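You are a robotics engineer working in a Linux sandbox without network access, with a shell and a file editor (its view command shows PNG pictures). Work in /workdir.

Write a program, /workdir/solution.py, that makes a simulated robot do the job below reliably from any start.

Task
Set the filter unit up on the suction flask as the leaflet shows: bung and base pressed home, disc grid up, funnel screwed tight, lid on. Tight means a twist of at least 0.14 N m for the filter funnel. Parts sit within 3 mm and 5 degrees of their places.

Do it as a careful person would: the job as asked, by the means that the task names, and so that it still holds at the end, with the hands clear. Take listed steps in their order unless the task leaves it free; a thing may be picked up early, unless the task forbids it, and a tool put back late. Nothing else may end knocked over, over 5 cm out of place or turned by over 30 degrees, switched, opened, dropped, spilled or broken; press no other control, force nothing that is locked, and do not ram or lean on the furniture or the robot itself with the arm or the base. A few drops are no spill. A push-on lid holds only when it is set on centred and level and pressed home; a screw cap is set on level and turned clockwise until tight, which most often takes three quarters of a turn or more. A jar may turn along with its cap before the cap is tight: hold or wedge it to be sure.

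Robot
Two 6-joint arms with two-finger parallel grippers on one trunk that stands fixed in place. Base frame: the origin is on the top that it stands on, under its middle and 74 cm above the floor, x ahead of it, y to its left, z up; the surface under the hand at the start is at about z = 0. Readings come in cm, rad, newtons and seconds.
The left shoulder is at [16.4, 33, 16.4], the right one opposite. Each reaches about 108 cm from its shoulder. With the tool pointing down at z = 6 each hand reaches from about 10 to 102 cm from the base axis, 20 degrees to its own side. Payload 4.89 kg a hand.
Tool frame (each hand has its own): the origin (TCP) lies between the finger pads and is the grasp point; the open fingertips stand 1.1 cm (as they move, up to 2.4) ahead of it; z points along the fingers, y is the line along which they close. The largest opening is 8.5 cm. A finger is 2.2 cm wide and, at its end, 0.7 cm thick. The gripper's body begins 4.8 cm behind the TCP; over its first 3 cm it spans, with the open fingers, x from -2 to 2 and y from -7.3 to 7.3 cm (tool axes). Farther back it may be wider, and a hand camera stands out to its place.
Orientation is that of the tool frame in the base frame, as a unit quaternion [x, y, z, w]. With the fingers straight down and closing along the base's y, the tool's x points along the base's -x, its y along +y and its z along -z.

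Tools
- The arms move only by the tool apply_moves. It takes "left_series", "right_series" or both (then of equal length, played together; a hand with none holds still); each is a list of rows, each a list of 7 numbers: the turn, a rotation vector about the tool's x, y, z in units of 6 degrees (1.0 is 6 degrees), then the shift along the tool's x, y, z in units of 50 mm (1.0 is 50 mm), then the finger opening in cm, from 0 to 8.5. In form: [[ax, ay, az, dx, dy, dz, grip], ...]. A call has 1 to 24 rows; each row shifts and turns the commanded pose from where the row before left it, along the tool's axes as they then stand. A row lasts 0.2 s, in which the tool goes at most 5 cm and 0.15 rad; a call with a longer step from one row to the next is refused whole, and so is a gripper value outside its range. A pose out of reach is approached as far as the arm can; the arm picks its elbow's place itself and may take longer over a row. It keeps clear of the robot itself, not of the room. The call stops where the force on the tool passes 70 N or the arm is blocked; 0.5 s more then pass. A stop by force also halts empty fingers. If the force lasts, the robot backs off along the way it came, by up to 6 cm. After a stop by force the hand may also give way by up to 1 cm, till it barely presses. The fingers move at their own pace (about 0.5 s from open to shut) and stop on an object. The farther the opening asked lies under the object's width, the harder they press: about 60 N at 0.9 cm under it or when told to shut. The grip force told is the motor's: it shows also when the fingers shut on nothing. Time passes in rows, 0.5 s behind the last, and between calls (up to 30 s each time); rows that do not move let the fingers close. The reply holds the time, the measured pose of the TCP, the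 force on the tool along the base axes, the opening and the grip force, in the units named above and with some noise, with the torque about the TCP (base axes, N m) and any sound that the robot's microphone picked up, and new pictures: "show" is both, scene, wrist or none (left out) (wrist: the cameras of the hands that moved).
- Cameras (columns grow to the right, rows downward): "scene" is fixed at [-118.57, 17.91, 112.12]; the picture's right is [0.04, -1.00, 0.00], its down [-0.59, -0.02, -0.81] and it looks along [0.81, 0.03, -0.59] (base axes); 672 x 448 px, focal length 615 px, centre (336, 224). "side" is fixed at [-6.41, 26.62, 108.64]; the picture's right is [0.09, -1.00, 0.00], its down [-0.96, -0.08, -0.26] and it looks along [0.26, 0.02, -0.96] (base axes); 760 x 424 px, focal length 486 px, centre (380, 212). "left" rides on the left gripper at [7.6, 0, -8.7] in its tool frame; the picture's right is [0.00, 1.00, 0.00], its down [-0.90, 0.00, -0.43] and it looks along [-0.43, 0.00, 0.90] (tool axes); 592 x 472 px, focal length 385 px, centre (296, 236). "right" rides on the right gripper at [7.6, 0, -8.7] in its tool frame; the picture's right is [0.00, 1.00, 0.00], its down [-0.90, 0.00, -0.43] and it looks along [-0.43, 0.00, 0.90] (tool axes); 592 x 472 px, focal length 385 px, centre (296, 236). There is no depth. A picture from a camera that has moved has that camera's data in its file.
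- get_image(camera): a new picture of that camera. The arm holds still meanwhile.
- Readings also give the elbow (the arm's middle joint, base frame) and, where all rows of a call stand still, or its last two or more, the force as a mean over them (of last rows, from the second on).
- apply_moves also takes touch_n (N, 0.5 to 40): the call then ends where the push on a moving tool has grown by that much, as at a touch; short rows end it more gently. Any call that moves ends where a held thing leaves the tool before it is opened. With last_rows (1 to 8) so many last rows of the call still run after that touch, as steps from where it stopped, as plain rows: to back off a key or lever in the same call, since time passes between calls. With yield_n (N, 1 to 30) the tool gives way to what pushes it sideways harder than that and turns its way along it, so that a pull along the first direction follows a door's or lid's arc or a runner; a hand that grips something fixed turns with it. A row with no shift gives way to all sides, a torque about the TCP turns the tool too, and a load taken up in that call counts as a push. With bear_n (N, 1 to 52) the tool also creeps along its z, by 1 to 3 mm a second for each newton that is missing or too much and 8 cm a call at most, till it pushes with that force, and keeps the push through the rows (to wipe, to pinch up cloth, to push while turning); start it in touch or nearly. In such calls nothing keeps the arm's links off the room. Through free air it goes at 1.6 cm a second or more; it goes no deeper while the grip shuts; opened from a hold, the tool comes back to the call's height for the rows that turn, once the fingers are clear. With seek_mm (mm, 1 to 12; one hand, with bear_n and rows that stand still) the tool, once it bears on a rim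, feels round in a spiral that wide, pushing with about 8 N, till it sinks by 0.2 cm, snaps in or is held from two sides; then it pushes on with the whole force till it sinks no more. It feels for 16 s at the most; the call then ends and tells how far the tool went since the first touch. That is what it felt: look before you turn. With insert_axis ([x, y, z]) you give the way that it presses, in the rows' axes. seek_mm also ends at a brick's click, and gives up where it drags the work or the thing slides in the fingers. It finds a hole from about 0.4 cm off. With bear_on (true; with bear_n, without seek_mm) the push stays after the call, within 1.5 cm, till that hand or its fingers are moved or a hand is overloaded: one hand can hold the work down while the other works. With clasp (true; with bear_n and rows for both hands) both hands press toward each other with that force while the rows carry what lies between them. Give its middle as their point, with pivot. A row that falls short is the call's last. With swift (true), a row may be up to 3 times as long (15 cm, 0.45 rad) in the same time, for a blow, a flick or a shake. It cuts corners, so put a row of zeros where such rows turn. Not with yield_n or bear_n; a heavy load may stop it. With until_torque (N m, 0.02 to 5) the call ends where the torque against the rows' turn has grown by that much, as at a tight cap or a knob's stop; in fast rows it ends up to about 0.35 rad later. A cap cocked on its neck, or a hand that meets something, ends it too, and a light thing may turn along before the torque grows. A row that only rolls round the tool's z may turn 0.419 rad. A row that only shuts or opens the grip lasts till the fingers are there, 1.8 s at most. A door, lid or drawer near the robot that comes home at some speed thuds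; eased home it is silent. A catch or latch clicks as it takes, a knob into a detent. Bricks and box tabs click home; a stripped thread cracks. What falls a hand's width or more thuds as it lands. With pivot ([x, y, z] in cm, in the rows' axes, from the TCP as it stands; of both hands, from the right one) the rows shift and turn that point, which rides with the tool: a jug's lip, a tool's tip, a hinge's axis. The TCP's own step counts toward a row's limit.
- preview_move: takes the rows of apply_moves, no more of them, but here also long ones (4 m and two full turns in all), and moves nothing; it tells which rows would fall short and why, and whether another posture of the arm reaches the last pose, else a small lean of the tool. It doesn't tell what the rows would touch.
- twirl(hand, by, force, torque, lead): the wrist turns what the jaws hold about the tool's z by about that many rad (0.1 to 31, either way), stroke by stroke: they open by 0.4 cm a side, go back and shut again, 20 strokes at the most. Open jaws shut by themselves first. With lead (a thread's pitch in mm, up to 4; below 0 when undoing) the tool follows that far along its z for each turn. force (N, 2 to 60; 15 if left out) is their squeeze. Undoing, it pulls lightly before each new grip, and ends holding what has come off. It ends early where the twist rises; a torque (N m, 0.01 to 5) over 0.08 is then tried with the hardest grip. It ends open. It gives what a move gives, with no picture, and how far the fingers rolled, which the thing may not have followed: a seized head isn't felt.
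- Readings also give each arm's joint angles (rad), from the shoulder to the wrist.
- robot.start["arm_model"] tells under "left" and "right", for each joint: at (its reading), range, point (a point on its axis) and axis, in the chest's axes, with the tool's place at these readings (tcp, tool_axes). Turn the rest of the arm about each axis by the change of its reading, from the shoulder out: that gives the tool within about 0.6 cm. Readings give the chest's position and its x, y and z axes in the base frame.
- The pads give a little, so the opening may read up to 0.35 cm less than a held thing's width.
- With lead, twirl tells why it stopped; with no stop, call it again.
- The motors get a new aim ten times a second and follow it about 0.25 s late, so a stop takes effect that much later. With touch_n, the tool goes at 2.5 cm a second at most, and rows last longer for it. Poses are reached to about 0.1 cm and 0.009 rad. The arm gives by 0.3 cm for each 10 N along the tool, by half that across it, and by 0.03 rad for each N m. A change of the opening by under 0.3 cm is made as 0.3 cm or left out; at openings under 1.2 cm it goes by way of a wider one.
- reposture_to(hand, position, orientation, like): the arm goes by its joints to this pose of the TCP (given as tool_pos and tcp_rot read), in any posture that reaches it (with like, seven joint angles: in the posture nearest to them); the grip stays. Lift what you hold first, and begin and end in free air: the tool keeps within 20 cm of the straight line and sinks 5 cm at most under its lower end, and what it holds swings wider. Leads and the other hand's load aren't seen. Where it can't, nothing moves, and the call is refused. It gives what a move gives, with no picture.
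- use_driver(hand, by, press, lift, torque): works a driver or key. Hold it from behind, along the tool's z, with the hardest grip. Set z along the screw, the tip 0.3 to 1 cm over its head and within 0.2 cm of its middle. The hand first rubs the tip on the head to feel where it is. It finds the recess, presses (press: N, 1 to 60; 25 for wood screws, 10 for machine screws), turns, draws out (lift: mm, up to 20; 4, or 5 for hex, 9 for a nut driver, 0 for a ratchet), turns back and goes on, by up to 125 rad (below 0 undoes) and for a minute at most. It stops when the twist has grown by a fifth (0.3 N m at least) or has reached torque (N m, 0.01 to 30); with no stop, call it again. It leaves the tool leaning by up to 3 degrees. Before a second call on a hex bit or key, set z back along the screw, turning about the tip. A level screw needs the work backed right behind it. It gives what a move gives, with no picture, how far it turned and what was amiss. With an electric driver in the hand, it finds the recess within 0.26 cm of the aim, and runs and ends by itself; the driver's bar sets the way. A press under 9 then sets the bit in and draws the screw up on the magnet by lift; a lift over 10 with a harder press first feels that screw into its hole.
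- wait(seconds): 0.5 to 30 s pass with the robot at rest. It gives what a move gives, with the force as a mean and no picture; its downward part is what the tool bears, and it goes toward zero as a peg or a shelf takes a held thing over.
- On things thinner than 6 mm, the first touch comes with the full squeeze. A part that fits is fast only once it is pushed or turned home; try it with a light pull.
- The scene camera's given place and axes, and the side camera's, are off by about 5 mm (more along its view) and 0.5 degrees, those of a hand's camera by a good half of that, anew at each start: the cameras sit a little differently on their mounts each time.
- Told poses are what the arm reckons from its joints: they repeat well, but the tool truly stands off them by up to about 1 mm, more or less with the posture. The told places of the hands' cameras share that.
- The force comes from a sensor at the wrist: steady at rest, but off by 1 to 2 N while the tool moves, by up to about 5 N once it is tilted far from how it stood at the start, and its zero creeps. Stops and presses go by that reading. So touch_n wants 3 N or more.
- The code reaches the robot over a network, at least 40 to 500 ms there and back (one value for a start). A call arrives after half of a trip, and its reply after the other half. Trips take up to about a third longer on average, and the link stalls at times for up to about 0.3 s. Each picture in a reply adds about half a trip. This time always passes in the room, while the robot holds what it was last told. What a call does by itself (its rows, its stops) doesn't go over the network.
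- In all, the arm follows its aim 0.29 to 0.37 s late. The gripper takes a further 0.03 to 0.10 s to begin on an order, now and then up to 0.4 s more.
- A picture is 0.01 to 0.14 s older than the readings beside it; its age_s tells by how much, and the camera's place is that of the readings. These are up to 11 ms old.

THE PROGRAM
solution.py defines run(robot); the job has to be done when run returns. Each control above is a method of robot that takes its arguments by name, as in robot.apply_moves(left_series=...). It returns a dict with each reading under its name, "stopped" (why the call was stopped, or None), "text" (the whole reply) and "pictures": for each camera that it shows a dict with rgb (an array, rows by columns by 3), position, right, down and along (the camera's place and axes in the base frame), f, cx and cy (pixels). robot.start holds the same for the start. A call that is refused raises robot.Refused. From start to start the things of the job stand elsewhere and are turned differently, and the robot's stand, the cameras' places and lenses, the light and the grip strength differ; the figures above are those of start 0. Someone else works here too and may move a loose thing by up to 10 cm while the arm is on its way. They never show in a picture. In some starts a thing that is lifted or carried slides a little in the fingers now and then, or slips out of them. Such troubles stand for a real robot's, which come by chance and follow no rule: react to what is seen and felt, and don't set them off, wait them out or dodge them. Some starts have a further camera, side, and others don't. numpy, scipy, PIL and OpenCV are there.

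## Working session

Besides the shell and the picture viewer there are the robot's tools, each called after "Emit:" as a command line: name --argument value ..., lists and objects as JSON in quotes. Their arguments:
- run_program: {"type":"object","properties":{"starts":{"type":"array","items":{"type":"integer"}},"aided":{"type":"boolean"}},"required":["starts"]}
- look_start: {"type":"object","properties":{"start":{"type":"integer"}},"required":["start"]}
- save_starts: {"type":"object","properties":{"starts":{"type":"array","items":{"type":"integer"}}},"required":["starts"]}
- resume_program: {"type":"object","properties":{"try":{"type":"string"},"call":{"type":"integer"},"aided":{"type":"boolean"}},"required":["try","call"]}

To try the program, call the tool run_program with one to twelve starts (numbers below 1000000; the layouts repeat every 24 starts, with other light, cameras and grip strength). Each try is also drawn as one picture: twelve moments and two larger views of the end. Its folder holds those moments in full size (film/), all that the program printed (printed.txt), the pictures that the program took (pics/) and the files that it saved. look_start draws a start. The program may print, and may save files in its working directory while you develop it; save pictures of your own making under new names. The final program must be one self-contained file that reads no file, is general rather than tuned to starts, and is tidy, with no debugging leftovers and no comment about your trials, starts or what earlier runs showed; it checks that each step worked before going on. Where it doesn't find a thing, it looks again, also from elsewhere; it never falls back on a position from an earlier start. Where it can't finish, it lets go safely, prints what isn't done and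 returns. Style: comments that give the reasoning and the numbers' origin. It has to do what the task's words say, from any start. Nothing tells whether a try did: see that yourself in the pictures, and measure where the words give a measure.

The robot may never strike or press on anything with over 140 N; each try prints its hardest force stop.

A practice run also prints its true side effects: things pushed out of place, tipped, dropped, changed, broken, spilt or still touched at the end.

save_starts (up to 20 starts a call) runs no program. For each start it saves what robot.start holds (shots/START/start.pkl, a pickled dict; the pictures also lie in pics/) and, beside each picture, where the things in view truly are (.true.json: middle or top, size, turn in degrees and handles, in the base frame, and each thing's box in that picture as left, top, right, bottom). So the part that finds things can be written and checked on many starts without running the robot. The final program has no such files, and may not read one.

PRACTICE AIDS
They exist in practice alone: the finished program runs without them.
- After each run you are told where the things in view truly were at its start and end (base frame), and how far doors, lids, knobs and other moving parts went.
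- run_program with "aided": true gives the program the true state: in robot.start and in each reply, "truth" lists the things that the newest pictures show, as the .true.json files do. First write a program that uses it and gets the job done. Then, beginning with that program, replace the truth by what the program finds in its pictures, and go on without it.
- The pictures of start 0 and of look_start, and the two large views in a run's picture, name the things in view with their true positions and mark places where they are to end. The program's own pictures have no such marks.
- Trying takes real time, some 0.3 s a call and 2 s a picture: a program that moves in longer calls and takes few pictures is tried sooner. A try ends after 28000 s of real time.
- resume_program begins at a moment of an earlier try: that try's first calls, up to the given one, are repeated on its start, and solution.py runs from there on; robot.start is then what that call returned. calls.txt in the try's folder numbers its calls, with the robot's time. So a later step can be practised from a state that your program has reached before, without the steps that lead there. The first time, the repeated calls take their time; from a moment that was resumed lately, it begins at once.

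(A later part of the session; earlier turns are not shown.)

```bash
cd /workdir; cut -c1-230 runs/027_start23/log.txt | grep -v lineup
```

```text
[50 77s]   sightings [(0.54, 38, -33, 0), (0.05, 48, -42, 0), (0.03, 13, -19, 0)]
[50 77s] spot flask True 6 [ 38.96 -33.11   5.5 ] tilt 0.0 z 0.00 TRUE [38.7, -33.3, 5.5] y-107.0 t0 z0.0
[101 167s]   sightings [(0.53, 38, -33, 0), (0.04, 48, -43, 0), (0.03, -19, 5, 0)]
[101 167s] spot flask True 14 [ 38.86 -33.1    5.5 ] tilt 0.0 z -0.00 TRUE [38.7, -33.3, 5.5] y-107.0 t0 z0.0
[101 169s]   sightings [(0.87, 59, -42, 0), (0.1, 59, -70, 90)]
[101 170s] spot bung True 14 [ 59.59 -42.87   1.37] tilt 0.0 z 0.02 TRUE [59.5, -42.8, 1.4] y-47.0 t0 z0.0
[101 181s]   sightings [(0.62, 20, -44, 89), (0.31, 46, -60, 67), (0.19, 44, -62, 66)]
[101 182s] spot base True 14 [ 20.65 -44.43   2.71] tilt 89.4 z 2.66 TRUE [20.5, -44.3, 2.8] y-150.0 t90 z0.0
[101 185s]   sightings [(0.95, 40, -51, 0), (0.47, 75, 11, 89), (0.46, 50, -42, 0)]
[101 185s] spot disc True 14 [ 40.37 -51.05   0.46] tilt 0.0 z 0.01 TRUE [40.3, -50.9, 0.5] y-42.0 t0 z0.0
[101 190s]   sightings [(0.61, 46, -59, 90), (0.23, 44, -60, 91), (0.15, 22, -43, 0)]
[101 190s] spot funnel True 14 [ 46.7  -59.85   2.77] tilt 90.5 z 2.80 TRUE [46.6, -59.8, 2.8] y-168.0 t91 z-0.1
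[101 196s]   sightings [(0.86, 49, -42, 0), (0.48, 40, -50, 143), (0.28, 75, 10, 143)]
[101 196s] spot lid True 14 [ 49.69 -42.7    1.28] tilt 0.0 z -0.02 TRUE [49.5, -42.7, 1.3] y125.0 t0 z0.0
[101 196s] CHECKPOINT
[101 196s] pick_up bung
[101 196s] park left
[104 218s] confirm bung True 1 m0.94 s0.94 n73 [ 59.68 -42.82   1.36] tilt 0.0 z 0.01 TRUE [59.5, -42.8, 1.4] y-47.0 t0 z0.0
[105 219s]   r {} n2 g6.0 [59.79, -42.67, 18.14] F [-0.4, 0.1, 0.1] M [-0.01, -0.06, -0.02] op 6.01 0.0 
[107 222s] confirm bung True 2 m0.93 s0.93 n173 [ 59.68 -42.83   1.36] tilt 0.0 z 0.01 TRUE [59.5, -42.8, 1.4] y-47.0 t0 z0.0
[107 222s] grip way(right -0 c1.9) bung
[109 226s]   r {'touch_n': 6.0} n21 g6.0 [59.67, -42.85, 3.41] F [0.2, -0.8, 0.5] M [0.12, 0.02, -0.01] op 6.01 0.0 
[110 229s]   r {} n2 g3.5 [59.68, -42.85, 3.45] F [0.1, -0.9, 0.2] M [0.13, 0.0, 0.0] op 3.76 13.8 
[111 232s] deliver right bung
[112 233s] hold bung ['0.54', '0.60'] 98 [-0.14 -0.   -0.07  0.01  0.21  0.  ] [ 59.73 -42.86   4.35] tilt 0.5 z 3.00 TRUE [59.6, -42.9, 4.3] y-46.0 t0 z3.0
[114 239s] confirm flask True 1 m0.66 s0.66 n177 [ 38.86 -33.14   5.5 ] tilt 0.0 z -0.00 TRUE [38.7, -33.3, 5.5] y-107.0 t0 z0.0
[115 241s] set_on right bung
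[116 243s] hold bung ['0.54', '0.59'] 98 [-0.02 -0.01  0.02 -0.01 -0.05  0.  ] [ 39.01 -33.1   15.37] tilt 0.1 z 14.02 TRUE [38.9, -33.1, 15.4] y-45.0 t1 z14.0
[116 243s] confirm flask True 2 m0.55 s0.55 n371 [ 38.83 -33.16   5.51] tilt 0.0 z 0.01 TRUE [38.7, -33.3, 5.5] y-107.0 t0 z0.0
[118 248s] hold bung ['0.55', '0.58'] 98 [-0.01 -0.    0.01  0.01 -0.    0.  ] [ 39.02 -33.08  14.01] tilt 0.4 z 12.66 TRUE [38.9, -33.1, 14.0] y-46.0 t0 z12.7
[118 248s] confirm flask True 3 m0.48 s0.55 n564 [ 38.81 -33.15   5.54] tilt 0.0 z 0.04 TRUE [38.7, -33.3, 5.5] y-107.0 t0 z0.0
[123 263s]   r {'touch_n': 4.0} n20 g3.5 [39.0, -33.09, 13.25] F [-0.4, -0.6, 1.1] M [0.1, -0.03, -0.01] op 4.08 36.5 ['st 18: TOUCH']
[123 263s] let_go right
[124 265s]   r {} n2 g6.0 [39.0, -33.09, 13.24] F [-0.2, -0.5, 0.6] M [0.08, -0.03, -0.01] op 6.08 0.0 
[125 267s] press_home bung
[125 267s] park left
[126 268s]   r {} n2 g1.2 [38.94, -33.14, 19.25] F [-0.5, -0.4, 0.0] M [0.06, -0.06, -0.01] op 1.2 0.1 
[128 270s] inspect bung 1 s0.92 n93 [ 39.01 -33.14  11.14] tilt 0.1 z 9.79 TRUE [38.9, -33.1, 11.2] y-46.0 t0 z9.8
[130 274s]   r {'touch_n': 4.0} n23 g1.2 [38.99, -33.13, 14.97] F [-0.6, -1.0, 0.8] M [0.15, -0.09, 0.0] op 1.2 0.1 ['st 14: TOUCH']
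[131 278s]   r {'bear_n': 50.0} n10 g1.2 [39.03, -33.21, 14.82] F [-13.3, -3.9, 52.4] M [0.2, 0.4, -0.01] op 1.16 2.8 ['heard: snap']
[132 282s]   r {'bear_n': 3.0} n6 g1.2 [39.01, -33.15, 14.85] F [-1.0, -0.5, 3.5] M [0.04, 0.03, -0.01] op 1.08 0.1 
[137 289s] inspect bung 2 s0.94 n171 [ 38.99 -33.14  11.07] tilt 0.3 z 9.72 TRUE [38.9, -33.1, 11.1] y-46.0 t0 z9.7
[137 289s] CHECKPOINT
[137 289s] pick_up base
[137 289s] park left
[139 294s] confirm base True 1 m0.81 s0.81 n217 [ 20.63 -44.37   2.71] tilt 89.7 z 2.68 TRUE [20.5, -44.3, 2.8] y-150.0 t90 z0.0
[140 295s]   r {} n2 g7.3 [29.05, -39.81, 16.88] F [-1.3, -2.7, -2.0] M [0.29, 0.02, -0.12] op 7.32 0.1 
[142 297s] confirm base True 2 m0.82 s0.82 n482 [ 20.64 -44.38   2.74] tilt 89.9 z 2.73 TRUE [20.5, -44.3, 2.8] y-150.0 t90 z0.0
[142 297s] grip way(right 60 c2.0) base
[144 302s]   r {'touch_n': 6.0} n21 g7.3 [23.08, -43.02, 3.29] F [-1.2, -2.6, -1.8] M [0.29, 0.0, -0.11] op 7.32 0.0 
[145 303s]   r {} n2 g4.8 [23.09, -43.01, 3.31] F [-1.4, -2.9, -1.6] M [0.33, 0.0, -0.13] op 5.56 52.6 
[146 306s] deliver right base
[147 307s] hold base ['0.76', '0.76'] 260 [ 0.13 -0.   -0.04  0.23 -0.32 -0.39] [ 20.61 -44.42   5.77] tilt 89.7 z 5.75 TRUE [20.5, -44.4, 5.8] y-59.0 t90 z3.0
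[149 313s] confirm bung True 1 m0.91 s0.91 n86 [ 39.02 -33.13  11.06] tilt 0.3 z 9.71 TRUE [38.9, -33.1, 11.1] y-46.0 t0 z9.7
[150 316s] set_on right base
[151 318s] hold base ['0.70', '0.71'] 259 [ 0.03  0.01 -0.1  -0.05  0.02  0.1 ] [ 39.1  -33.24  19.49] tilt 0.2 z 15.39 TRUE [39.0, -33.3, 19.5] y-100.0 t0 z15.4
[151 318s] confirm bung True 2 m0.91 s0.91 n148 [ 38.99 -33.11  11.04] tilt 0.3 z 9.69 TRUE [38.9, -33.1, 11.1] y-46.0 t0 z9.7
[153 322s] hold base ['0.67', '0.68'] 260 [ 0.02 -0.   -0.02 -0.01  0.02  0.02] [ 39.11 -33.11  18.07] tilt 0.2 z 13.97 TRUE [39.0, -33.2, 18.0] y-99.0 t0 z13.9
[153 322s] confirm bung True 3 m0.90 s0.90 n246 [ 39.   -33.1   11.06] tilt 0.3 z 9.71 TRUE [38.9, -33.1, 11.1] y-46.0 t0 z9.7
[158 331s]   r {'touch_n': 4.0} n24 g4.8 [38.87, -33.48, 19.16] F [0.1, -0.3, 2.6] M [-0.3, 0.14, 0.08] op 5.56 50.8 ['st 7: TOUCH']
[163 339s]   r {'touch_n': 4.0} n24 g4.8 [39.01, -33.45, 19.27] F [0.5, -0.4, 2.9] M [-0.37, 0.15, 0.07] op 5.56 51.2 ['st 7: TOUCH']
[168 348s]   r {'touch_n': 4.0} n24 g4.8 [38.99, -33.34, 19.27] F [0.3, -0.5, 2.3] M [-0.34, 0.12, 0.04] op 5.56 51.4 ['st 7: TOUCH']
[173 356s]   r {'touch_n': 4.0} n24 g4.8 [38.94, -33.37, 19.18] F [0.3, -0.7, 2.4] M [-0.29, 0.13, 0.08] op 5.56 51.2 ['st 7: TOUCH']
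[178 367s]   r {'touch_n': 4.0} n24 g4.8 [38.71, -33.45, 17.19] F [1.1, 0.3, 2.0] M [-0.33, 0.12, 0.08] op 5.56 50.8 
[179 373s]   r {'touch_n': 4.0} n24 g4.8 [38.72, -33.49, 14.77] F [0.2, -0.6, 3.7] M [-0.26, 0.08, 0.03] op 5.56 51.3 ['st 24: TOUCH']
[179 373s] let_go right
[180 375s]   r {} n2 g7.3 [38.72, -33.5, 14.77] F [0.2, -0.7, 2.7] M [-0.3, 0.06, 0.01] op 7.36 0.0 
[181 376s] press_home base
[181 377s] park left
[182 378s]   r {} n2 g1.2 [37.35, -38.5, 17.82] F [0.7, -0.8, 2.4] M [-0.26, 0.09, 0.06] op 1.23 0.0 
[186 383s] inspect base 1 s0.91 n152 [ 38.92 -33.17  11.81] tilt 0.6 z 7.71 TRUE [38.8, -33.2, 11.8] y-99.0 t0 z7.7
[188 388s]   r {'touch_n': 4.0} n23 g1.2 [39.01, -33.19, 17.98] F [-0.4, -0.3, 0.9] M [0.05, -0.05, 0.0] op 1.23 0.0 ['st 13: TOUCH']
[189 391s]   r {'bear_n': 50.0} n10 g1.2 [39.02, -33.22, 17.8] F [-11.4, 2.4, 50.4] M [-0.08, 0.61, -0.08] op 1.23 1.6 ['heard: snap']
[190 394s]   r {'bear_n': 3.0} n6 g1.2 [39.01, -33.21, 17.85] F [-0.5, -0.3, 3.5] M [0.11, 0.0, -0.01] op 1.2 0.0 
[195 401s] inspect base 2 s0.90 n300 [ 38.94 -33.2   11.7 ] tilt 0.2 z 7.60 TRUE [38.8, -33.2, 11.7] y-99.0 t0 z7.6
[195 401s] CHECKPOINT
[195 401s] pick_up disc
[195 402s] park left
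[197 405s] confirm disc True 1 m0.96 s0.96 n59 [ 40.39 -50.97   0.47] tilt 0.0 z 0.02 TRUE [40.3, -50.9, 0.5] y-42.0 t0 z0.0
[198 406s]   r {} n2 g5.9 [40.33, -50.99, 16.74] F [-0.1, 0.2, 0.6] M [-0.04, 0.0, -0.01] op 5.92 0.1 
[200 408s] confirm disc True 2 m0.88 s0.88 n139 [ 40.4  -50.97   0.47] tilt 0.0 z 0.02 TRUE [40.3, -50.9, 0.5] y-42.0 t0 z0.0
[200 408s] grip way(right -0 c1.5) disc
[202 412s]   r {'touch_n': 6.0} n21 g5.9 [40.42, -50.98, 2.56] F [0.0, -0.9, 0.4] M [0.14, 0.01, 0.0] op 5.92 0.0 
[203 413s]   r {} n2 g3.4 [40.4, -50.97, 2.58] F [0.3, -0.5, 0.4] M [0.07, 0.04, -0.02] op 4.08 41.9 
[204 415s] deliver right disc
[205 417s] hold disc ['0.79', '0.79'] 88 [ 0.03 -0.    0.01  0.03 -0.22  0.  ] [ 40.4  -50.94   3.37] tilt 0.0 z 2.92 TRUE [40.2, -50.9, 3.4] y-42.0 t0 z3.0
[207 421s] confirm base True 1 m0.89 s0.89 n129 [ 38.94 -33.22  11.69] tilt 0.2 z 7.59 TRUE [38.8, -33.2, 11.7] y-99.0 t0 z7.6
[208 423s] set_on right disc
[209 424s] hold disc ['0.77', '0.77'] 88 [ 0.    0.   -0.    0.02 -0.11  0.  ] [ 38.99 -33.28  19.31] tilt 0.3 z 18.86 TRUE [38.8, -33.3, 19.4] y-27.0 t0 z18.9
[209 424s] confirm base True 2 m0.87 s0.87 n259 [ 38.94 -33.23  11.69] tilt 0.2 z 7.59 TRUE [38.8, -33.2, 11.7] y-99.0 t0 z7.6
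[211 428s] hold disc ['0.79', '0.79'] 86 [ 0.    0.   -0.    0.   -0.06  0.  ] [ 39.09 -33.3   17.87] tilt 0.3 z 17.42 TRUE [38.9, -33.3, 17.9] y-27.0 t0 z17.5
[211 429s] confirm base True 3 m0.84 s0.84 n392 [ 38.94 -33.23  11.69] tilt 0.2 z 7.59 TRUE [38.8, -33.2, 11.7] y-99.0 t0 z7.6
[216 438s]   r {'touch_n': 4.0} n11 g3.4 [39.01, -33.24, 18.19] F [-0.8, -0.6, 1.4] M [0.11, -0.08, -0.01] op 4.08 41.9 ['st 10: TOUCH']
[216 438s] let_go right
[217 440s]   r {} n2 g5.9 [39.0, -33.24, 18.18] F [-0.4, -1.1, 0.8] M [0.14, -0.06, -0.01] op 5.92 0.0 
[222 448s] inspect disc 2 s0.93 n139 [ 38.89 -33.22  15.87] tilt 0.3 z 15.42 TRUE [38.8, -33.2, 15.9] y-26.0 t0 z15.4
[222 448s] CHECKPOINT
[222 448s] pick_up funnel
[222 448s] park left
[224 452s] confirm funnel True 1 m0.65 s0.65 n200 [ 46.77 -59.7    2.78] tilt 90.9 z 2.84 TRUE [46.6, -59.8, 2.8] y-168.0 t91 z-0.1
[225 453s]   r {} n2 g7.1 [36.76, -65.06, 15.69] F [1.2, 1.2, 3.5] M [-0.31, 0.38, -0.09] op 7.12 0.1 
[227 455s] confirm funnel True 2 m0.63 s0.63 n487 [ 46.76 -59.74   2.84] tilt 91.2 z 2.92 TRUE [46.6, -59.8, 2.8] y-168.0 t91 z-0.1
[227 456s] grip way(right 45 c1.8) funnel
[229 460s]   r {'touch_n': 6.0} n20 g7.1 [44.16, -60.34, 3.29] F [1.8, 1.7, 4.6] M [-0.3, 0.61, -0.21] op 7.12 0.0 
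[230 462s]   r {} n2 g4.6 [44.14, -60.29, 3.31] F [2.1, 1.3, 4.3] M [-0.28, 0.58, -0.19] op 5.4 53.5 
[231 464s] deliver right funnel
[232 465s] hold funnel ['0.54', '0.61'] 308 [-0.1   0.   -0.12 -0.   -0.11  0.  ] [ 46.78 -59.81   5.83] tilt 91.4 z 5.92 TRUE [46.6, -59.8, 5.8] y-161.0 t91 z2.8
[235 478s] confirm base True 1 m0.57 s0.84 n114 [ 38.93 -33.16  11.7 ] tilt 0.2 z 7.60 TRUE [38.8, -33.2, 11.7] y-99.0 t0 z7.6
[237 482s] set_on right funnel
[238 483s] hold funnel ['0.49', '0.53'] 304 [ 0.04  0.01 -0.11 -0.63 -1.93  0.61] [ 39.04 -33.32  22.73] tilt 1.8 z 18.84 TRUE [38.9, -33.3, 22.7] y-98.0 t2 z18.7
[238 484s] confirm base True 2 m0.57 s0.81 n251 [ 38.94 -33.17  11.71] tilt 0.2 z 7.61 TRUE [38.8, -33.2, 11.7] y-99.0 t0 z7.6
[240 488s] hold funnel ['0.58', '0.54'] 315 [ 0.09  0.   -0.16 -0.02 -2.08  0.03] [ 38.98 -33.25  21.35] tilt 1.8 z 17.45 TRUE [38.9, -33.2, 21.3] y-97.0 t0 z17.4
[240 489s] confirm base True 3 m0.63 s0.80 n389 [ 38.93 -33.16  11.72] tilt 0.2 z 7.62 TRUE [38.8, -33.2, 11.7] y-99.0 t0 z7.6
[245 500s]   r {'touch_n': 4.0} n17 g4.6 [39.02, -33.37, 21.65] F [0.3, 0.3, 1.9] M [-0.26, 0.1, 0.04] op 5.36 49.0 ['st 11: TOUCH']
[245 500s] let_go right
[246 502s]   r {} n2 g7.1 [39.02, -33.36, 21.65] F [0.8, 0.2, 1.4] M [-0.16, 0.09, 0.05] op 7.2 0.1 
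[247 503s] screw_tight funnel
[247 503s] park left
[248 504s]   r {} n2 g7.2 [37.85, -37.08, 26.2] F [0.2, 0.3, 1.6] M [-0.19, 0.04, -0.01] op 7.2 0.0 
[251 509s] inspect funnel 1 s0.60 n246 [ 39.05 -33.37  19.2 ] tilt 0.3 z 15.30 TRUE [38.9, -33.3, 19.1] y-97.0 t0 z15.2
[251 509s] grip way(right -0 c0.5) funnel
[253 513s]   r {'touch_n': 6.0} n20 g7.2 [39.05, -33.37, 22.5] F [0.2, -0.6, 0.1] M [0.07, 0.03, -0.01] op 7.2 0.1 
[254 514s]   r {} n2 g4.7 [39.02, -33.39, 22.54] F [-0.3, -1.5, 0.5] M [0.18, 0.0, -0.01] op 5.4 47.0 
[255 522s]   r {'bear_n': 25.0, 'until_torque': 0.22} n22 g4.7 [39.17, -33.28, 22.13] F [-0.7, 3.6, 21.4] M [-0.06, 0.22, 0.01] op 5.36 47.0 
[256 525s]   r {'bear_n': 1.0} n6 g4.7 [39.01, -33.34, 22.17] F [1.4, -0.3, 0.2] M [0.05, -0.12, 0.01] op 5.36 45.8 
[257 527s]   r {} n2 g7.2 [39.01, -33.35, 22.17] F [0.2, -0.6, 0.3] M [0.08, 0.03, 0.0] op 7.24 0.1 
[259 531s]   r {} n2 g4.7 [39.05, -33.38, 22.19] F [0.2, 0.5, 1.1] M [0.14, 0.01, -0.01] op 5.4 42.4 
[260 539s]   r {'bear_n': 25.0, 'until_torque': 0.22} n22 g4.7 [39.14, -33.44, 21.77] F [0.0, -0.9, 1.6] M [0.03, 0.06, -0.06] op 5.36 40.3 ['st 18: the torque grew by the amount asked']
[261 542s]   r {'bear_n': 1.0} n6 g4.7 [39.15, -33.44, 21.77] F [-0.4, -0.9, 2.9] M [0.04, 0.11, -0.01] op 5.36 40.8 
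[261 542s] let_go right
[262 543s]   r {} n2 g7.2 [39.17, -33.43, 21.67] F [0.4, -0.2, 0.3] M [0.04, 0.06, -0.01] op 7.2 0.1 
[267 550s] inspect funnel 2 s0.54 n485 [ 39.24 -33.66  18.67] tilt 0.1 z 14.77 TRUE [39.1, -33.6, 18.7] y46.0 t0 z14.8
[267 550s] CHECKPOINT
[267 550s] pick_up lid
[267 551s] park left
[270 555s] confirm lid True 1 m0.90 s0.90 n97 [ 49.68 -42.71   1.27] tilt 0.0 z -0.03 TRUE [49.5, -42.7, 1.3] y125.0 t0 z0.0
[271 556s]   r {} n2 g3.4 [49.72, -42.69, 17.93] F [0.4, -0.6, 0.4] M [0.08, 0.07, -0.01] op 3.41 0.0 
[273 558s] confirm lid True 2 m0.83 s0.83 n231 [ 49.68 -42.7    1.24] tilt 0.0 z -0.06 TRUE [49.5, -42.7, 1.3] y125.0 t0 z0.0
[273 558s] grip way(right -0 c0.9) lid
[275 562s]   r {'touch_n': 6.0} n21 g3.4 [49.67, -42.72, 3.68] F [-0.5, -0.6, 0.0] M [0.1, -0.06, 0.01] op 3.41 0.0 
[276 563s]   r {} n2 g0.9 [49.66, -42.72, 3.69] F [0.0, -0.6, 0.3] M [0.09, -0.01, 0.01] op 1.6 39.5 
[277 565s] deliver right lid
[278 567s] hold lid ['0.80', '0.80'] 122 [ 0.03 -0.   -0.03  0.03  0.28 -0.  ] [ 49.63 -42.72   4.22] tilt 0.4 z 2.92 TRUE [49.5, -42.7, 4.3] y126.0 t0 z3.0
[281 572s] confirm funnel True 1 m0.66 s0.66 n164 [ 39.15 -33.76  18.66] tilt 0.1 z 14.76 TRUE [39.1, -33.6, 18.7] y46.0 t0 z14.8
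[282 574s] set_on right lid
[283 575s] hold lid ['0.70', '0.74'] 122 [-0.01 -0.01  0.02  0.05 -0.11 -0.  ] [ 39.4  -33.73  26.86] tilt 0.3 z 25.56 TRUE [39.2, -33.7, 26.9] y141.0 t1 z25.6
[283 575s] confirm funnel True 2 m0.53 s0.69 n342 [ 39.2  -33.73  18.65] tilt 0.1 z 14.75 TRUE [39.1, -33.6, 18.7] y46.0 t0 z14.8
[285 578s] hold lid ['0.71', '0.74'] 123 [-0.02 -0.01  0.03  0.05 -0.2  -0.  ] [ 39.26 -33.76  25.43] tilt 0.3 z 24.13 TRUE [39.1, -33.7, 25.6] y141.0 t0 z24.2
[285 579s] confirm funnel True 3 m0.49 s0.70 n512 [ 39.19 -33.73  18.63] tilt 0.1 z 14.73 TRUE [39.1, -33.6, 18.7] y46.0 t0 z14.8
[290 587s]   r {'touch_n': 4.0} n12 g0.9 [39.18, -33.66, 25.62] F [-0.3, -0.4, 0.8] M [0.04, -0.04, 0.0] op 1.6 39.1 ['st 12: TOUCH']
[290 587s] let_go right
[291 589s]   r {} n2 g3.4 [39.18, -33.66, 25.61] F [-0.3, -0.4, 0.8] M [0.05, -0.04, -0.01] op 3.45 0.1 
[296 595s] inspect lid 2 s0.88 n238 [ 39.25 -33.73  23.16] tilt 0.7 z 21.86 TRUE [39.1, -33.7, 23.3] y141.0 t0 z22.0
```

```bash
cd /workdir; awk '/pick_up lid/{f=1} f' runs/027_start6/log.txt | cut -c1-230 | head -50
```

```text
[356 593s] pick_up lid
[356 593s] park right
[359 596s] confirm lid True 1 m0.78 s0.78 n96 [ 42.56 -37.82   1.3 ] tilt 0.0 z -0.00 TRUE [42.7, -37.9, 1.3] y84.0 t0 z0.0
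[360 597s]   l {} n2 g3.4 [40.93, -37.51, 17.95] F [0.2, 0.8, 0.5] M [-0.13, 0.02, -0.02] op 3.41 0.1 
[362 598s] confirm lid True 2 m0.76 s0.76 n224 [ 42.57 -37.82   1.26] tilt 0.0 z -0.04 TRUE [42.7, -37.9, 1.3] y84.0 t0 z0.0
[362 598s] grip way(left -0 c0.7) lid
[364 602s]   l {'touch_n': 6.0} n20 g3.4 [42.61, -37.99, 4.24] F [0.2, 0.6, -0.1] M [-0.1, 0.03, -0.03] op 3.41 0.0 ['the left forearm leant on something, up to 23 N']
[365 604s]   l {} n2 g0.9 [42.61, -38.05, 4.37] F [-0.1, 1.1, 1.1] M [-0.17, -0.01, -0.01] op 1.56 35.2 ['the left forearm leant on something, up to 25 N']
[366 605s]   l {} n6 g0.9 [42.56, -37.9, 6.67] F [0.0, 1.3, -0.6] M [-0.19, 0.01, -0.01] op 1.56 35.2 ['the left forearm leant on something, up to 19 N']
[366 605s] deliver left lid
[367 606s] hold lid ['0.53', '0.80', '0.80'] 117 [-0.    0.    0.01 -0.02 -0.05 -0.  ] [ 42.58 -37.77   3.51] tilt 1.3 z 2.21 TRUE [42.6, -37.9, 3.6] y84.0 t1 z2.3
[369 610s] confirm funnel True 1 m0.56 s0.56 n187 [ 50.9  -24.5   18.23] tilt 0.9 z 14.33 TRUE [51.0, -24.7, 18.7] y-77.0 t0 z14.8
[370 612s] set_on left lid
[371 613s] hold lid ['0.72', '0.73'] 119 [ 0.01  0.   -0.01 -0.01 -0.1  -0.  ] [ 50.87 -24.64  26.82] tilt 0.0 z 25.52 TRUE [50.9, -24.7, 26.9] y114.0 t1 z25.6
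[371 614s] confirm funnel True 2 m0.44 s0.53 n343 [ 50.93 -24.6   18.22] tilt 0.9 z 14.32 TRUE [51.0, -24.7, 18.7] y-77.0 t0 z14.8
[372 615s]     lineup 24.15 [-0.02 -0.02  0.03] 0.0
[373 616s] hold lid ['0.72', '0.71'] 121 [ 0.    0.   -0.01  0.03  0.02 -0.  ] [ 50.88 -24.54  25.46] tilt 0.0 z 24.16 TRUE [50.9, -24.6, 25.6] y114.0 t1 z24.2
[373 617s] confirm funnel True 3 m0.40 s0.58 n506 [ 50.93 -24.61  18.22] tilt 0.9 z 14.32 TRUE [51.0, -24.7, 18.7] y-77.0 t0 z14.8
[374 619s]     lineup 23.55 [0.01 0.1  0.01] 0.0
[375 619s]     lineup 23.25 [ 0.01 -0.04 -0.01] 0.0
[376 620s]     lineup 23.05 [ 0.   -0.05 -0.02] 0.0
[377 621s]     lineup 22.85 [-0.03 -0.   -0.01] 0.0
[378 624s]   l {'touch_n': 4.0} n12 g0.9 [50.87, -24.67, 26.3] F [0.0, 0.6, 1.8] M [-0.18, 0.01, 0.0] op 1.56 34.7 
[379 626s] SETBACK Setback('the lid did not go into its seat')
[379 626s] recover
[380 626s]   l {} n3 g0.9 [50.91, -24.61, 29.82] F [0.2, 0.5, -1.0] M [-0.09, 0.04, -0.02] op 1.56 35.1 
[380 626s] CHECKPOINT
[380 626s] deliver left lid
[381 627s] hold lid ['0.74', '0.74'] 118 [ 0.01 -0.    0.    0.04 -0.   -0.  ] [ 50.9  -24.49  26.65] tilt 0.5 z 25.35 TRUE [51.0, -24.5, 26.8] y115.0 t0 z25.4
[383 631s] confirm funnel True 1 m0.63 s0.63 n187 [ 50.95 -24.7   18.22] tilt 0.9 z 14.32 TRUE [51.0, -24.7, 18.7] y-77.0 t0 z14.8
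[384 633s] set_on left lid
[385 633s] hold lid ['0.75', '0.75'] 121 [ 0.   -0.   -0.    0.05  0.03 -0.  ] [ 50.86 -24.66  26.81] tilt 0.4 z 25.51 TRUE [50.9, -24.7, 26.9] y145.0 t0 z25.6
[385 634s] confirm funnel True 2 m0.50 s0.64 n343 [ 50.95 -24.68  18.22] tilt 0.9 z 14.32 TRUE [51.0, -24.7, 18.7] y-77.0 t0 z14.8
[386 636s]     lineup 24.15 [-0.02  0.   -0.02] 0.0
[387 636s] hold lid ['0.77', '0.80'] 122 [-0.   -0.    0.    0.03  0.    0.  ] [ 50.94 -24.63  25.4 ] tilt 0.1 z 24.10 TRUE [51.0, -24.7, 25.5] y145.0 t1 z24.2
[387 637s] confirm funnel True 3 m0.43 s0.66 n504 [ 50.96 -24.66  18.22] tilt 0.9 z 14.32 TRUE [51.0, -24.7, 18.7] y-77.0 t0 z14.8
[388 639s]     lineup 23.55 [ 0.01 -0.05  0.06] 0.0
[389 640s]     lineup 23.25 [-0.01  0.04 -0.02] 0.0
[390 641s]     lineup 23.05 [ 0.04 -0.05 -0.05] 0.0
[391 641s]     lineup 22.85 [-0.05 -0.02  0.05] 0.0
[392 644s]   l {'touch_n': 4.0} n12 g0.9 [50.92, -24.7, 26.29] F [-0.1, 0.4, 3.5] M [-0.15, -0.04, -0.02] op 1.56 34.9 
[393 646s] SETBACK Setback('the lid did not go into its seat')
[393 646s] recover
[394 647s]   l {} n3 g0.9 [50.93, -24.71, 29.76] F [0.7, 0.0, -1.0] M [-0.01, 0.09, -0.02] op 1.56 34.3 
[394 647s] CHECKPOINT
[394 647s] deliver left lid
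[395 647s] hold lid ['0.74', '0.76'] 120 [-0.   -0.    0.    0.04  0.28 -0.  ] [ 50.93 -24.6   26.62] tilt 0.5 z 25.32 TRUE [51.0, -24.6, 26.7] y145.0 t0 z25.4
[397 652s] confirm funnel True 1 m0.59 s0.59 n187 [ 50.9  -24.52  18.22] tilt 0.9 z 14.32 TRUE [51.0, -24.7, 18.7] y-77.0 t0 z14.8
[398 654s] set_on left lid
[399 655s] hold lid ['0.74', '0.74'] 115 [-0.01 -0.    0.03  0.02 -0.08  0.  ] [ 50.82 -24.59  26.72] tilt 0.2 z 25.42 TRUE [50.8, -24.7, 26.9] y85.0 t1 z25.5
```

View /workdir/runs/027_start23/film.png

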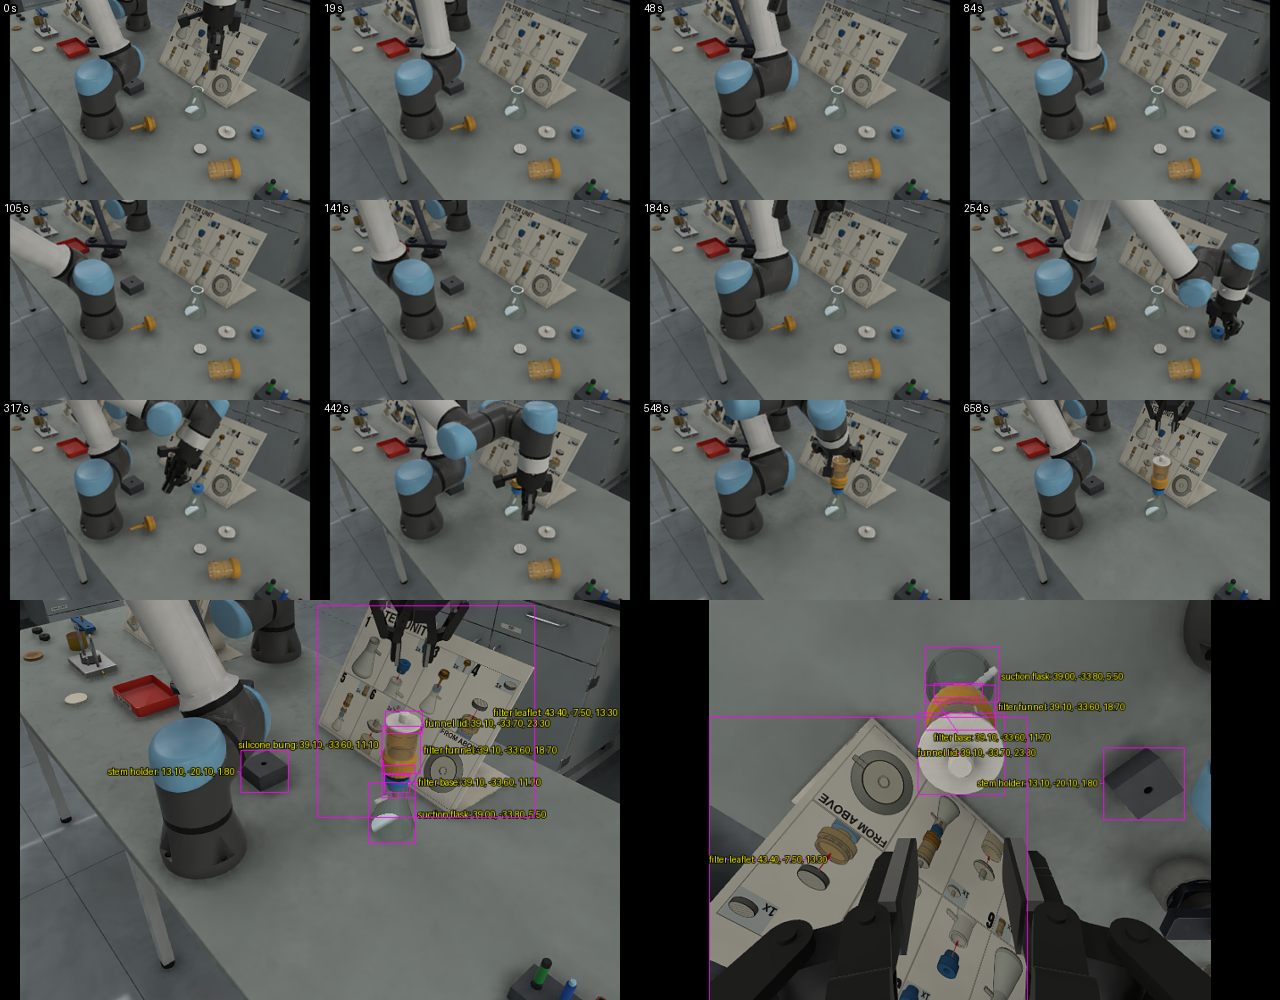

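```bash
cd /workdir; cut -c1-230 runs/027_start6/log.txt | grep -v lineup | awk '/pick_up base/{f=1} /pick_up lid/{f=0} f' | grep -v "n2 g\|confirm\|park"; ls runs/027_start6/film runs/027_start6 | head -30
```

```text
[117 202s] pick_up base
[123 210s] grip way(left 45 c2.7) base
[125 214s]   l {'touch_n': 6.0} n21 g7.3 [62.4, -31.27, 3.2] F [-0.9, 1.0, 0.9] M [0.01, -0.13, 0.04] op 7.32 0.0 
[127 217s] deliver left base
[128 218s] hold base ['0.83', '0.81'] 339 [-0.11 -0.   -0.08  0.03 -0.65 -0.03] [ 60.23 -33.14   5.69] tilt 89.8 z 5.67 TRUE [60.3, -33.1, 5.7] y149.0 t90 z2.9
[133 232s] set_on left base
[134 233s] hold base ['0.77', '0.78'] 339 [-0.01 -0.   -0.01  0.21  0.18 -0.21] [ 51.07 -24.37  19.4 ] tilt 0.2 z 15.30 TRUE [51.1, -24.4, 19.5] y45.0 t0 z15.3
[136 236s] hold base ['0.76', '0.78'] 339 [-0.   -0.    0.02 -0.16 -0.06  0.15] [ 51.02 -24.49  18.  ] tilt 0.2 z 13.90 TRUE [51.1, -24.5, 18.1] y45.0 t0 z13.9
[141 245s]   l {'touch_n': 4.0} n24 g4.8 [51.38, -24.28, 19.03] F [-1.8, -0.1, 1.3] M [0.0, -0.15, 0.06] op 5.52 40.9 ['st 9: TOUCH']
[146 252s]   l {'touch_n': 4.0} n24 g4.8 [51.52, -24.2, 19.13] F [-1.4, -0.3, 0.5] M [0.0, -0.08, 0.02] op 5.52 41.1 ['st 9: TOUCH']
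[151 259s]   l {'touch_n': 4.0} n24 g4.8 [51.48, -24.14, 19.19] F [-0.9, -0.4, 1.0] M [0.02, -0.08, 0.01] op 5.52 41.5 ['st 8: TOUCH']
[156 266s]   l {'touch_n': 4.0} n24 g4.8 [51.42, -24.19, 19.04] F [-1.1, -0.8, 0.9] M [0.01, -0.11, 0.01] op 5.52 40.9 ['st 9: TOUCH']
[161 273s]   l {'touch_n': 4.0} n24 g4.8 [51.31, -24.18, 19.07] F [0.3, 0.0, 0.8] M [-0.03, -0.07, 0.02] op 5.52 40.9 ['st 9: TOUCH']
[166 283s]   l {'touch_n': 4.0} n24 g4.8 [51.34, -24.28, 17.2] F [-1.0, 0.4, 0.3] M [0.03, -0.14, 0.05] op 5.52 41.0 
[167 289s]   l {'touch_n': 4.0} n24 g4.8 [51.36, -24.24, 14.86] F [-0.5, 0.7, 0.9] M [0.02, -0.14, 0.04] op 5.52 40.9 
[168 291s]   l {'touch_n': 4.0} n6 g4.8 [51.36, -24.25, 14.7] F [-1.0, 0.5, 1.2] M [-0.01, -0.14, 0.06] op 5.52 40.8 ['st 5: TOUCH']
[168 291s] let_go left
[170 294s] press_home base
[175 299s] inspect base 1 s0.91 n150 [ 51.04 -24.43  11.73] tilt 0.4 z 7.63 TRUE [51.0, -24.5, 11.8] y45.0 t0 z7.7
[177 302s]   l {'touch_n': 4.0} n23 g1.2 [51.0, -24.42, 17.98] F [0.0, 0.6, 1.3] M [-0.08, 0.01, -0.01] op 1.2 0.1 ['st 12: TOUCH']
[178 305s]   l {'bear_n': 50.0} n10 g1.2 [51.0, -24.45, 17.83] F [-6.3, 6.9, 50.1] M [0.33, 0.35, -0.02] op 1.27 4.2 ['heard: snap']
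[179 307s]   l {'bear_n': 3.0} n6 g1.2 [51.01, -24.44, 17.85] F [-0.5, 0.5, 3.7] M [-0.06, 0.0, -0.02] op 1.2 0.0 
[184 312s] inspect base 2 s0.91 n306 [ 51.12 -24.39  11.68] tilt 0.1 z 7.58 TRUE [51.0, -24.5, 11.7] y45.0 t0 z7.6
[184 312s] CHECKPOINT
[184 312s] pick_up disc
[190 326s] grip way(right -30 c11.7) disc
[192 330s]   r {'touch_n': 6.0} n20 g5.9 [58.47, -46.54, 2.73] F [1.0, 0.6, -0.2] M [-0.09, 0.17, 0.09] op 5.93 0.0 
[194 334s] deliver right disc
[195 335s] hold disc ['0.77', '0.85'] 63 [-0.24 -0.   -0.07 -0.    0.04 -0.  ] [ 58.21 -46.31   3.48] tilt 0.5 z 3.03 TRUE [58.3, -46.5, 3.5] y161.0 t0 z3.0
[195 335s] lay_down right disc
[199 357s]   r {'touch_n': 3.5} n24 g3.4 [34.41, -26.41, 4.21] F [1.1, 0.8, -0.8] M [-0.07, 0.21, 0.11] op 4.03 35.8 
[200 360s]   r {'touch_n': 3.5} n13 g3.4 [34.44, -26.4, 3.23] F [0.8, 0.9, -0.5] M [-0.09, 0.15, 0.09] op 4.03 35.2 ['st 13: TOUCH']
[200 360s] let_go right
[202 362s] pick_up disc
[209 372s] grip way(left -0 c2.0) disc
[211 376s]   l {'touch_n': 6.0} n20 g5.9 [32.66, -24.69, 2.66] F [0.0, 1.3, 0.3] M [-0.18, 0.0, 0.01] op 5.93 0.1 
[213 380s] deliver left disc
[214 380s] hold disc ['0.81', '0.77'] 82 [-0.12  0.    0.01 -0.06  0.27  0.  ] [ 32.69 -24.62   3.46] tilt 0.3 z 3.01 TRUE [32.6, -24.7, 3.5] y-33.0 t0 z3.1
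[218 388s] set_on left disc
[219 389s] hold disc ['0.82', '0.80'] 85 [-0.03 -0.    0.05  0.01  0.02  0.  ] [ 51.24 -24.27  19.13] tilt 0.2 z 18.68 TRUE [51.2, -24.3, 19.2] y-18.0 t1 z18.8
[221 392s] hold disc ['0.82', '0.80'] 85 [-0.02 -0.    0.03  0.02 -0.09  0.  ] [ 51.23 -24.26  17.8 ] tilt 0.3 z 17.35 TRUE [51.2, -24.3, 17.9] y-19.0 t1 z17.5
[226 400s]   l {'touch_n': 4.0} n10 g3.4 [51.23, -24.36, 18.38] F [-0.2, 0.0, 0.1] M [-0.05, 0.06, 0.0] op 4.01 36.3 ['st 8: TOUCH']
[231 408s]   l {'touch_n': 4.0} n11 g3.4 [51.37, -24.25, 18.51] F [-0.1, 0.8, 0.4] M [-0.12, -0.02, 0.0] op 4.01 35.1 ['st 9: TOUCH']
[236 415s]   l {'touch_n': 4.0} n10 g3.4 [51.32, -24.32, 18.46] F [-0.1, 0.3, 0.8] M [-0.05, 0.02, 0.0] op 4.01 35.1 ['st 7: TOUCH']
[241 422s]   l {'touch_n': 4.0} n10 g3.4 [51.18, -24.31, 18.38] F [0.2, 0.0, 0.2] M [-0.06, 0.1, -0.01] op 4.01 35.4 ['st 8: TOUCH']
[246 429s]   l {'touch_n': 4.0} n10 g3.4 [51.15, -24.37, 18.33] F [-0.2, 0.5, -0.2] M [-0.09, 0.0, -0.02] op 4.01 34.9 ['st 9: TOUCH']
[246 429s] let_go left
[252 436s] inspect disc 2 s0.89 n94 [ 51.03 -24.39  15.66] tilt 0.7 z 15.21 TRUE [51.0, -24.5, 15.9] y-19.0 t0 z15.4
[252 436s] CHECKPOINT
[252 436s] pick_up funnel
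[258 443s] grip way(left 90 c3.8) funnel
[260 447s]   l {'touch_n': 6.0} n20 g7.1 [48.73, -13.42, 3.46] F [0.2, 1.1, -0.1] M [-0.16, 0.04, 0.03] op 7.2 0.1 
[262 450s] deliver left funnel
[263 451s] hold funnel ['0.52', '0.51'] 396 [-0.14 -0.04 -0.09  0.01 -1.08 -1.29] [ 46.97 -12.31   5.82] tilt 91.0 z 5.89 TRUE [47.0, -12.4, 5.9] y-33.0 t91 z2.9
[269 465s] set_on left funnel
[270 467s] hold funnel ['0.54', '0.48'] 396 [-0.02  0.    0.02  0.01  0.56 -0.16] [ 51.21 -24.36  22.59] tilt 0.8 z 18.69 TRUE [51.2, -24.3, 22.6] y120.0 t1 z18.7
[272 471s] hold funnel ['0.52', '0.53'] 396 [ 0.   -0.    0.   -0.    0.07  0.01] [ 51.34 -24.7   21.16] tilt 0.6 z 17.26 TRUE [51.3, -24.7, 21.2] y120.0 t0 z17.3
[277 480s]   l {'touch_n': 4.0} n17 g4.6 [50.95, -24.0, 21.74] F [-1.2, 2.6, -0.9] M [-0.15, -0.26, -0.16] op 5.35 46.8 ['st 5: TOUCH']
[282 487s]   l {'touch_n': 4.0} n18 g4.6 [51.04, -24.03, 21.72] F [-1.4, 2.5, -1.0] M [-0.21, -0.25, -0.1] op 5.35 46.9 ['st 6: TOUCH']
[287 494s]   l {'touch_n': 4.0} n17 g4.6 [50.96, -23.89, 21.71] F [-1.4, 2.5, -0.8] M [-0.15, -0.23, -0.14] op 5.35 46.6 ['st 6: TOUCH']
[292 500s]   l {'touch_n': 4.0} n18 g4.6 [50.79, -23.96, 21.67] F [-1.2, 2.3, -1.7] M [-0.12, -0.23, -0.16] op 5.35 46.8 ['st 7: TOUCH']
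[297 506s]   l {'touch_n': 4.0} n17 g4.6 [50.71, -24.04, 21.69] F [-0.7, 2.7, -1.0] M [-0.07, -0.24, -0.18] op 5.35 46.6 ['st 5: TOUCH']
[302 513s]   l {'touch_n': 4.0} n17 g4.6 [50.89, -24.11, 21.7] F [-1.1, 2.6, -0.6] M [-0.14, -0.21, -0.16] op 5.35 46.6 ['st 6: TOUCH']
[307 518s]   l {'touch_n': 4.0} n17 g4.6 [50.99, -24.1, 21.7] F [-1.0, 3.1, -0.9] M [-0.14, -0.23, -0.18] op 5.35 46.4 ['st 5: TOUCH']
[312 524s]   l {'touch_n': 4.0} n18 g4.6 [51.16, -24.05, 21.72] F [-2.0, 2.3, -1.5] M [-0.23, -0.28, -0.06] op 5.35 46.6 ['st 7: TOUCH']
[317 530s]   l {'touch_n': 4.0} n17 g4.6 [51.1, -23.9, 21.71] F [-1.4, 3.0, -0.6] M [-0.2, -0.23, -0.17] op 5.35 46.8 ['st 6: TOUCH']
[322 536s]   l {'touch_n': 4.0} n17 g4.6 [50.9, -23.83, 21.73] F [-1.2, 2.4, -1.1] M [-0.25, -0.26, -0.14] op 5.35 46.3 ['st 6: TOUCH']
[327 542s]   l {'touch_n': 4.0} n16 g4.6 [50.76, -23.84, 21.58] F [-1.5, 1.7, -2.3] M [-0.17, -0.24, -0.13] op 5.35 46.3 ['st 6: TOUCH']
[332 549s]   l {'touch_n': 4.0} n18 g4.6 [50.73, -23.88, 21.13] F [-1.9, 2.9, -1.5] M [-0.28, -0.29, -0.19] op 5.35 46.3 ['st 13: TOUCH']
[332 549s] let_go left
[334 551s] screw_tight funnel
[340 560s] inspect funnel 1 s0.62 n257 [ 50.99 -24.44  19.12] tilt 0.2 z 15.22 TRUE [50.9, -24.4, 19.1] y120.0 t0 z15.2
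[340 560s] grip way(left -0 c1.4) funnel
[342 563s]   l {'touch_n': 6.0} n20 g7.2 [51.0, -24.51, 22.51] F [-0.4, 0.5, -0.5] M [-0.09, -0.06, 0.01] op 7.13 0.0 
[344 571s]   l {'bear_n': 25.0, 'until_torque': 0.22} n22 g4.7 [50.99, -24.5, 22.12] F [-1.4, 3.6, 23.6] M [-0.19, 0.21, 0.02] op 5.45 46.9 
[345 573s]   l {'bear_n': 1.0} n6 g4.7 [50.97, -24.54, 22.14] F [0.1, -0.1, 0.0] M [-0.26, -0.05, 0.02] op 5.45 46.5 
[349 584s]   l {'bear_n': 25.0, 'until_torque': 0.22} n22 g4.7 [51.01, -24.57, 21.78] F [0.2, 1.0, 0.3] M [-0.06, -0.16, -0.06] op 5.45 46.2 ['st 17: the torque grew by the amount asked']
[350 586s]   l {'bear_n': 1.0} n6 g4.7 [51.02, -24.56, 21.78] F [-0.7, 0.6, 0.2] M [-0.07, -0.19, -0.02] op 5.45 47.0 
[350 586s] let_go left
[356 593s] inspect funnel 2 s0.49 n473 [ 50.98 -24.61  18.24] tilt 0.9 z 14.34 TRUE [51.0, -24.7, 18.7] y-77.0 t0 z14.8
[356 593s] CHECKPOINT
runs/027_start6:
calls.txt
ck_117.pkl
ck_184.pkl
ck_252.pkl
ck_356.pkl
ck_380.pkl
ck_394.pkl
ck_79.pkl
film
film.png
fit_0082_cbung.jpg
fit_0082_cbung.pkl
fit_0085_cbung.jpg
fit_0085_cbung.pkl
fit_0090_hbung.jpg
fit_0090_hbung.pkl
fit_0093_cflask.jpg
fit_0093_cflask.pkl
fit_0095_cflask.jpg
fit_0095_cflask.pkl
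fit_0095_hbung.jpg
fit_0095_hbung.pkl
fit_0097_cflask.jpg
fit_0097_cflask.pkl
fit_0097_hbung.jpg
fit_0097_hbung.pkl
fit_0108_ibung.jpg
fit_0108_ibung.pkl
fit_0117_ibung.jpg
```

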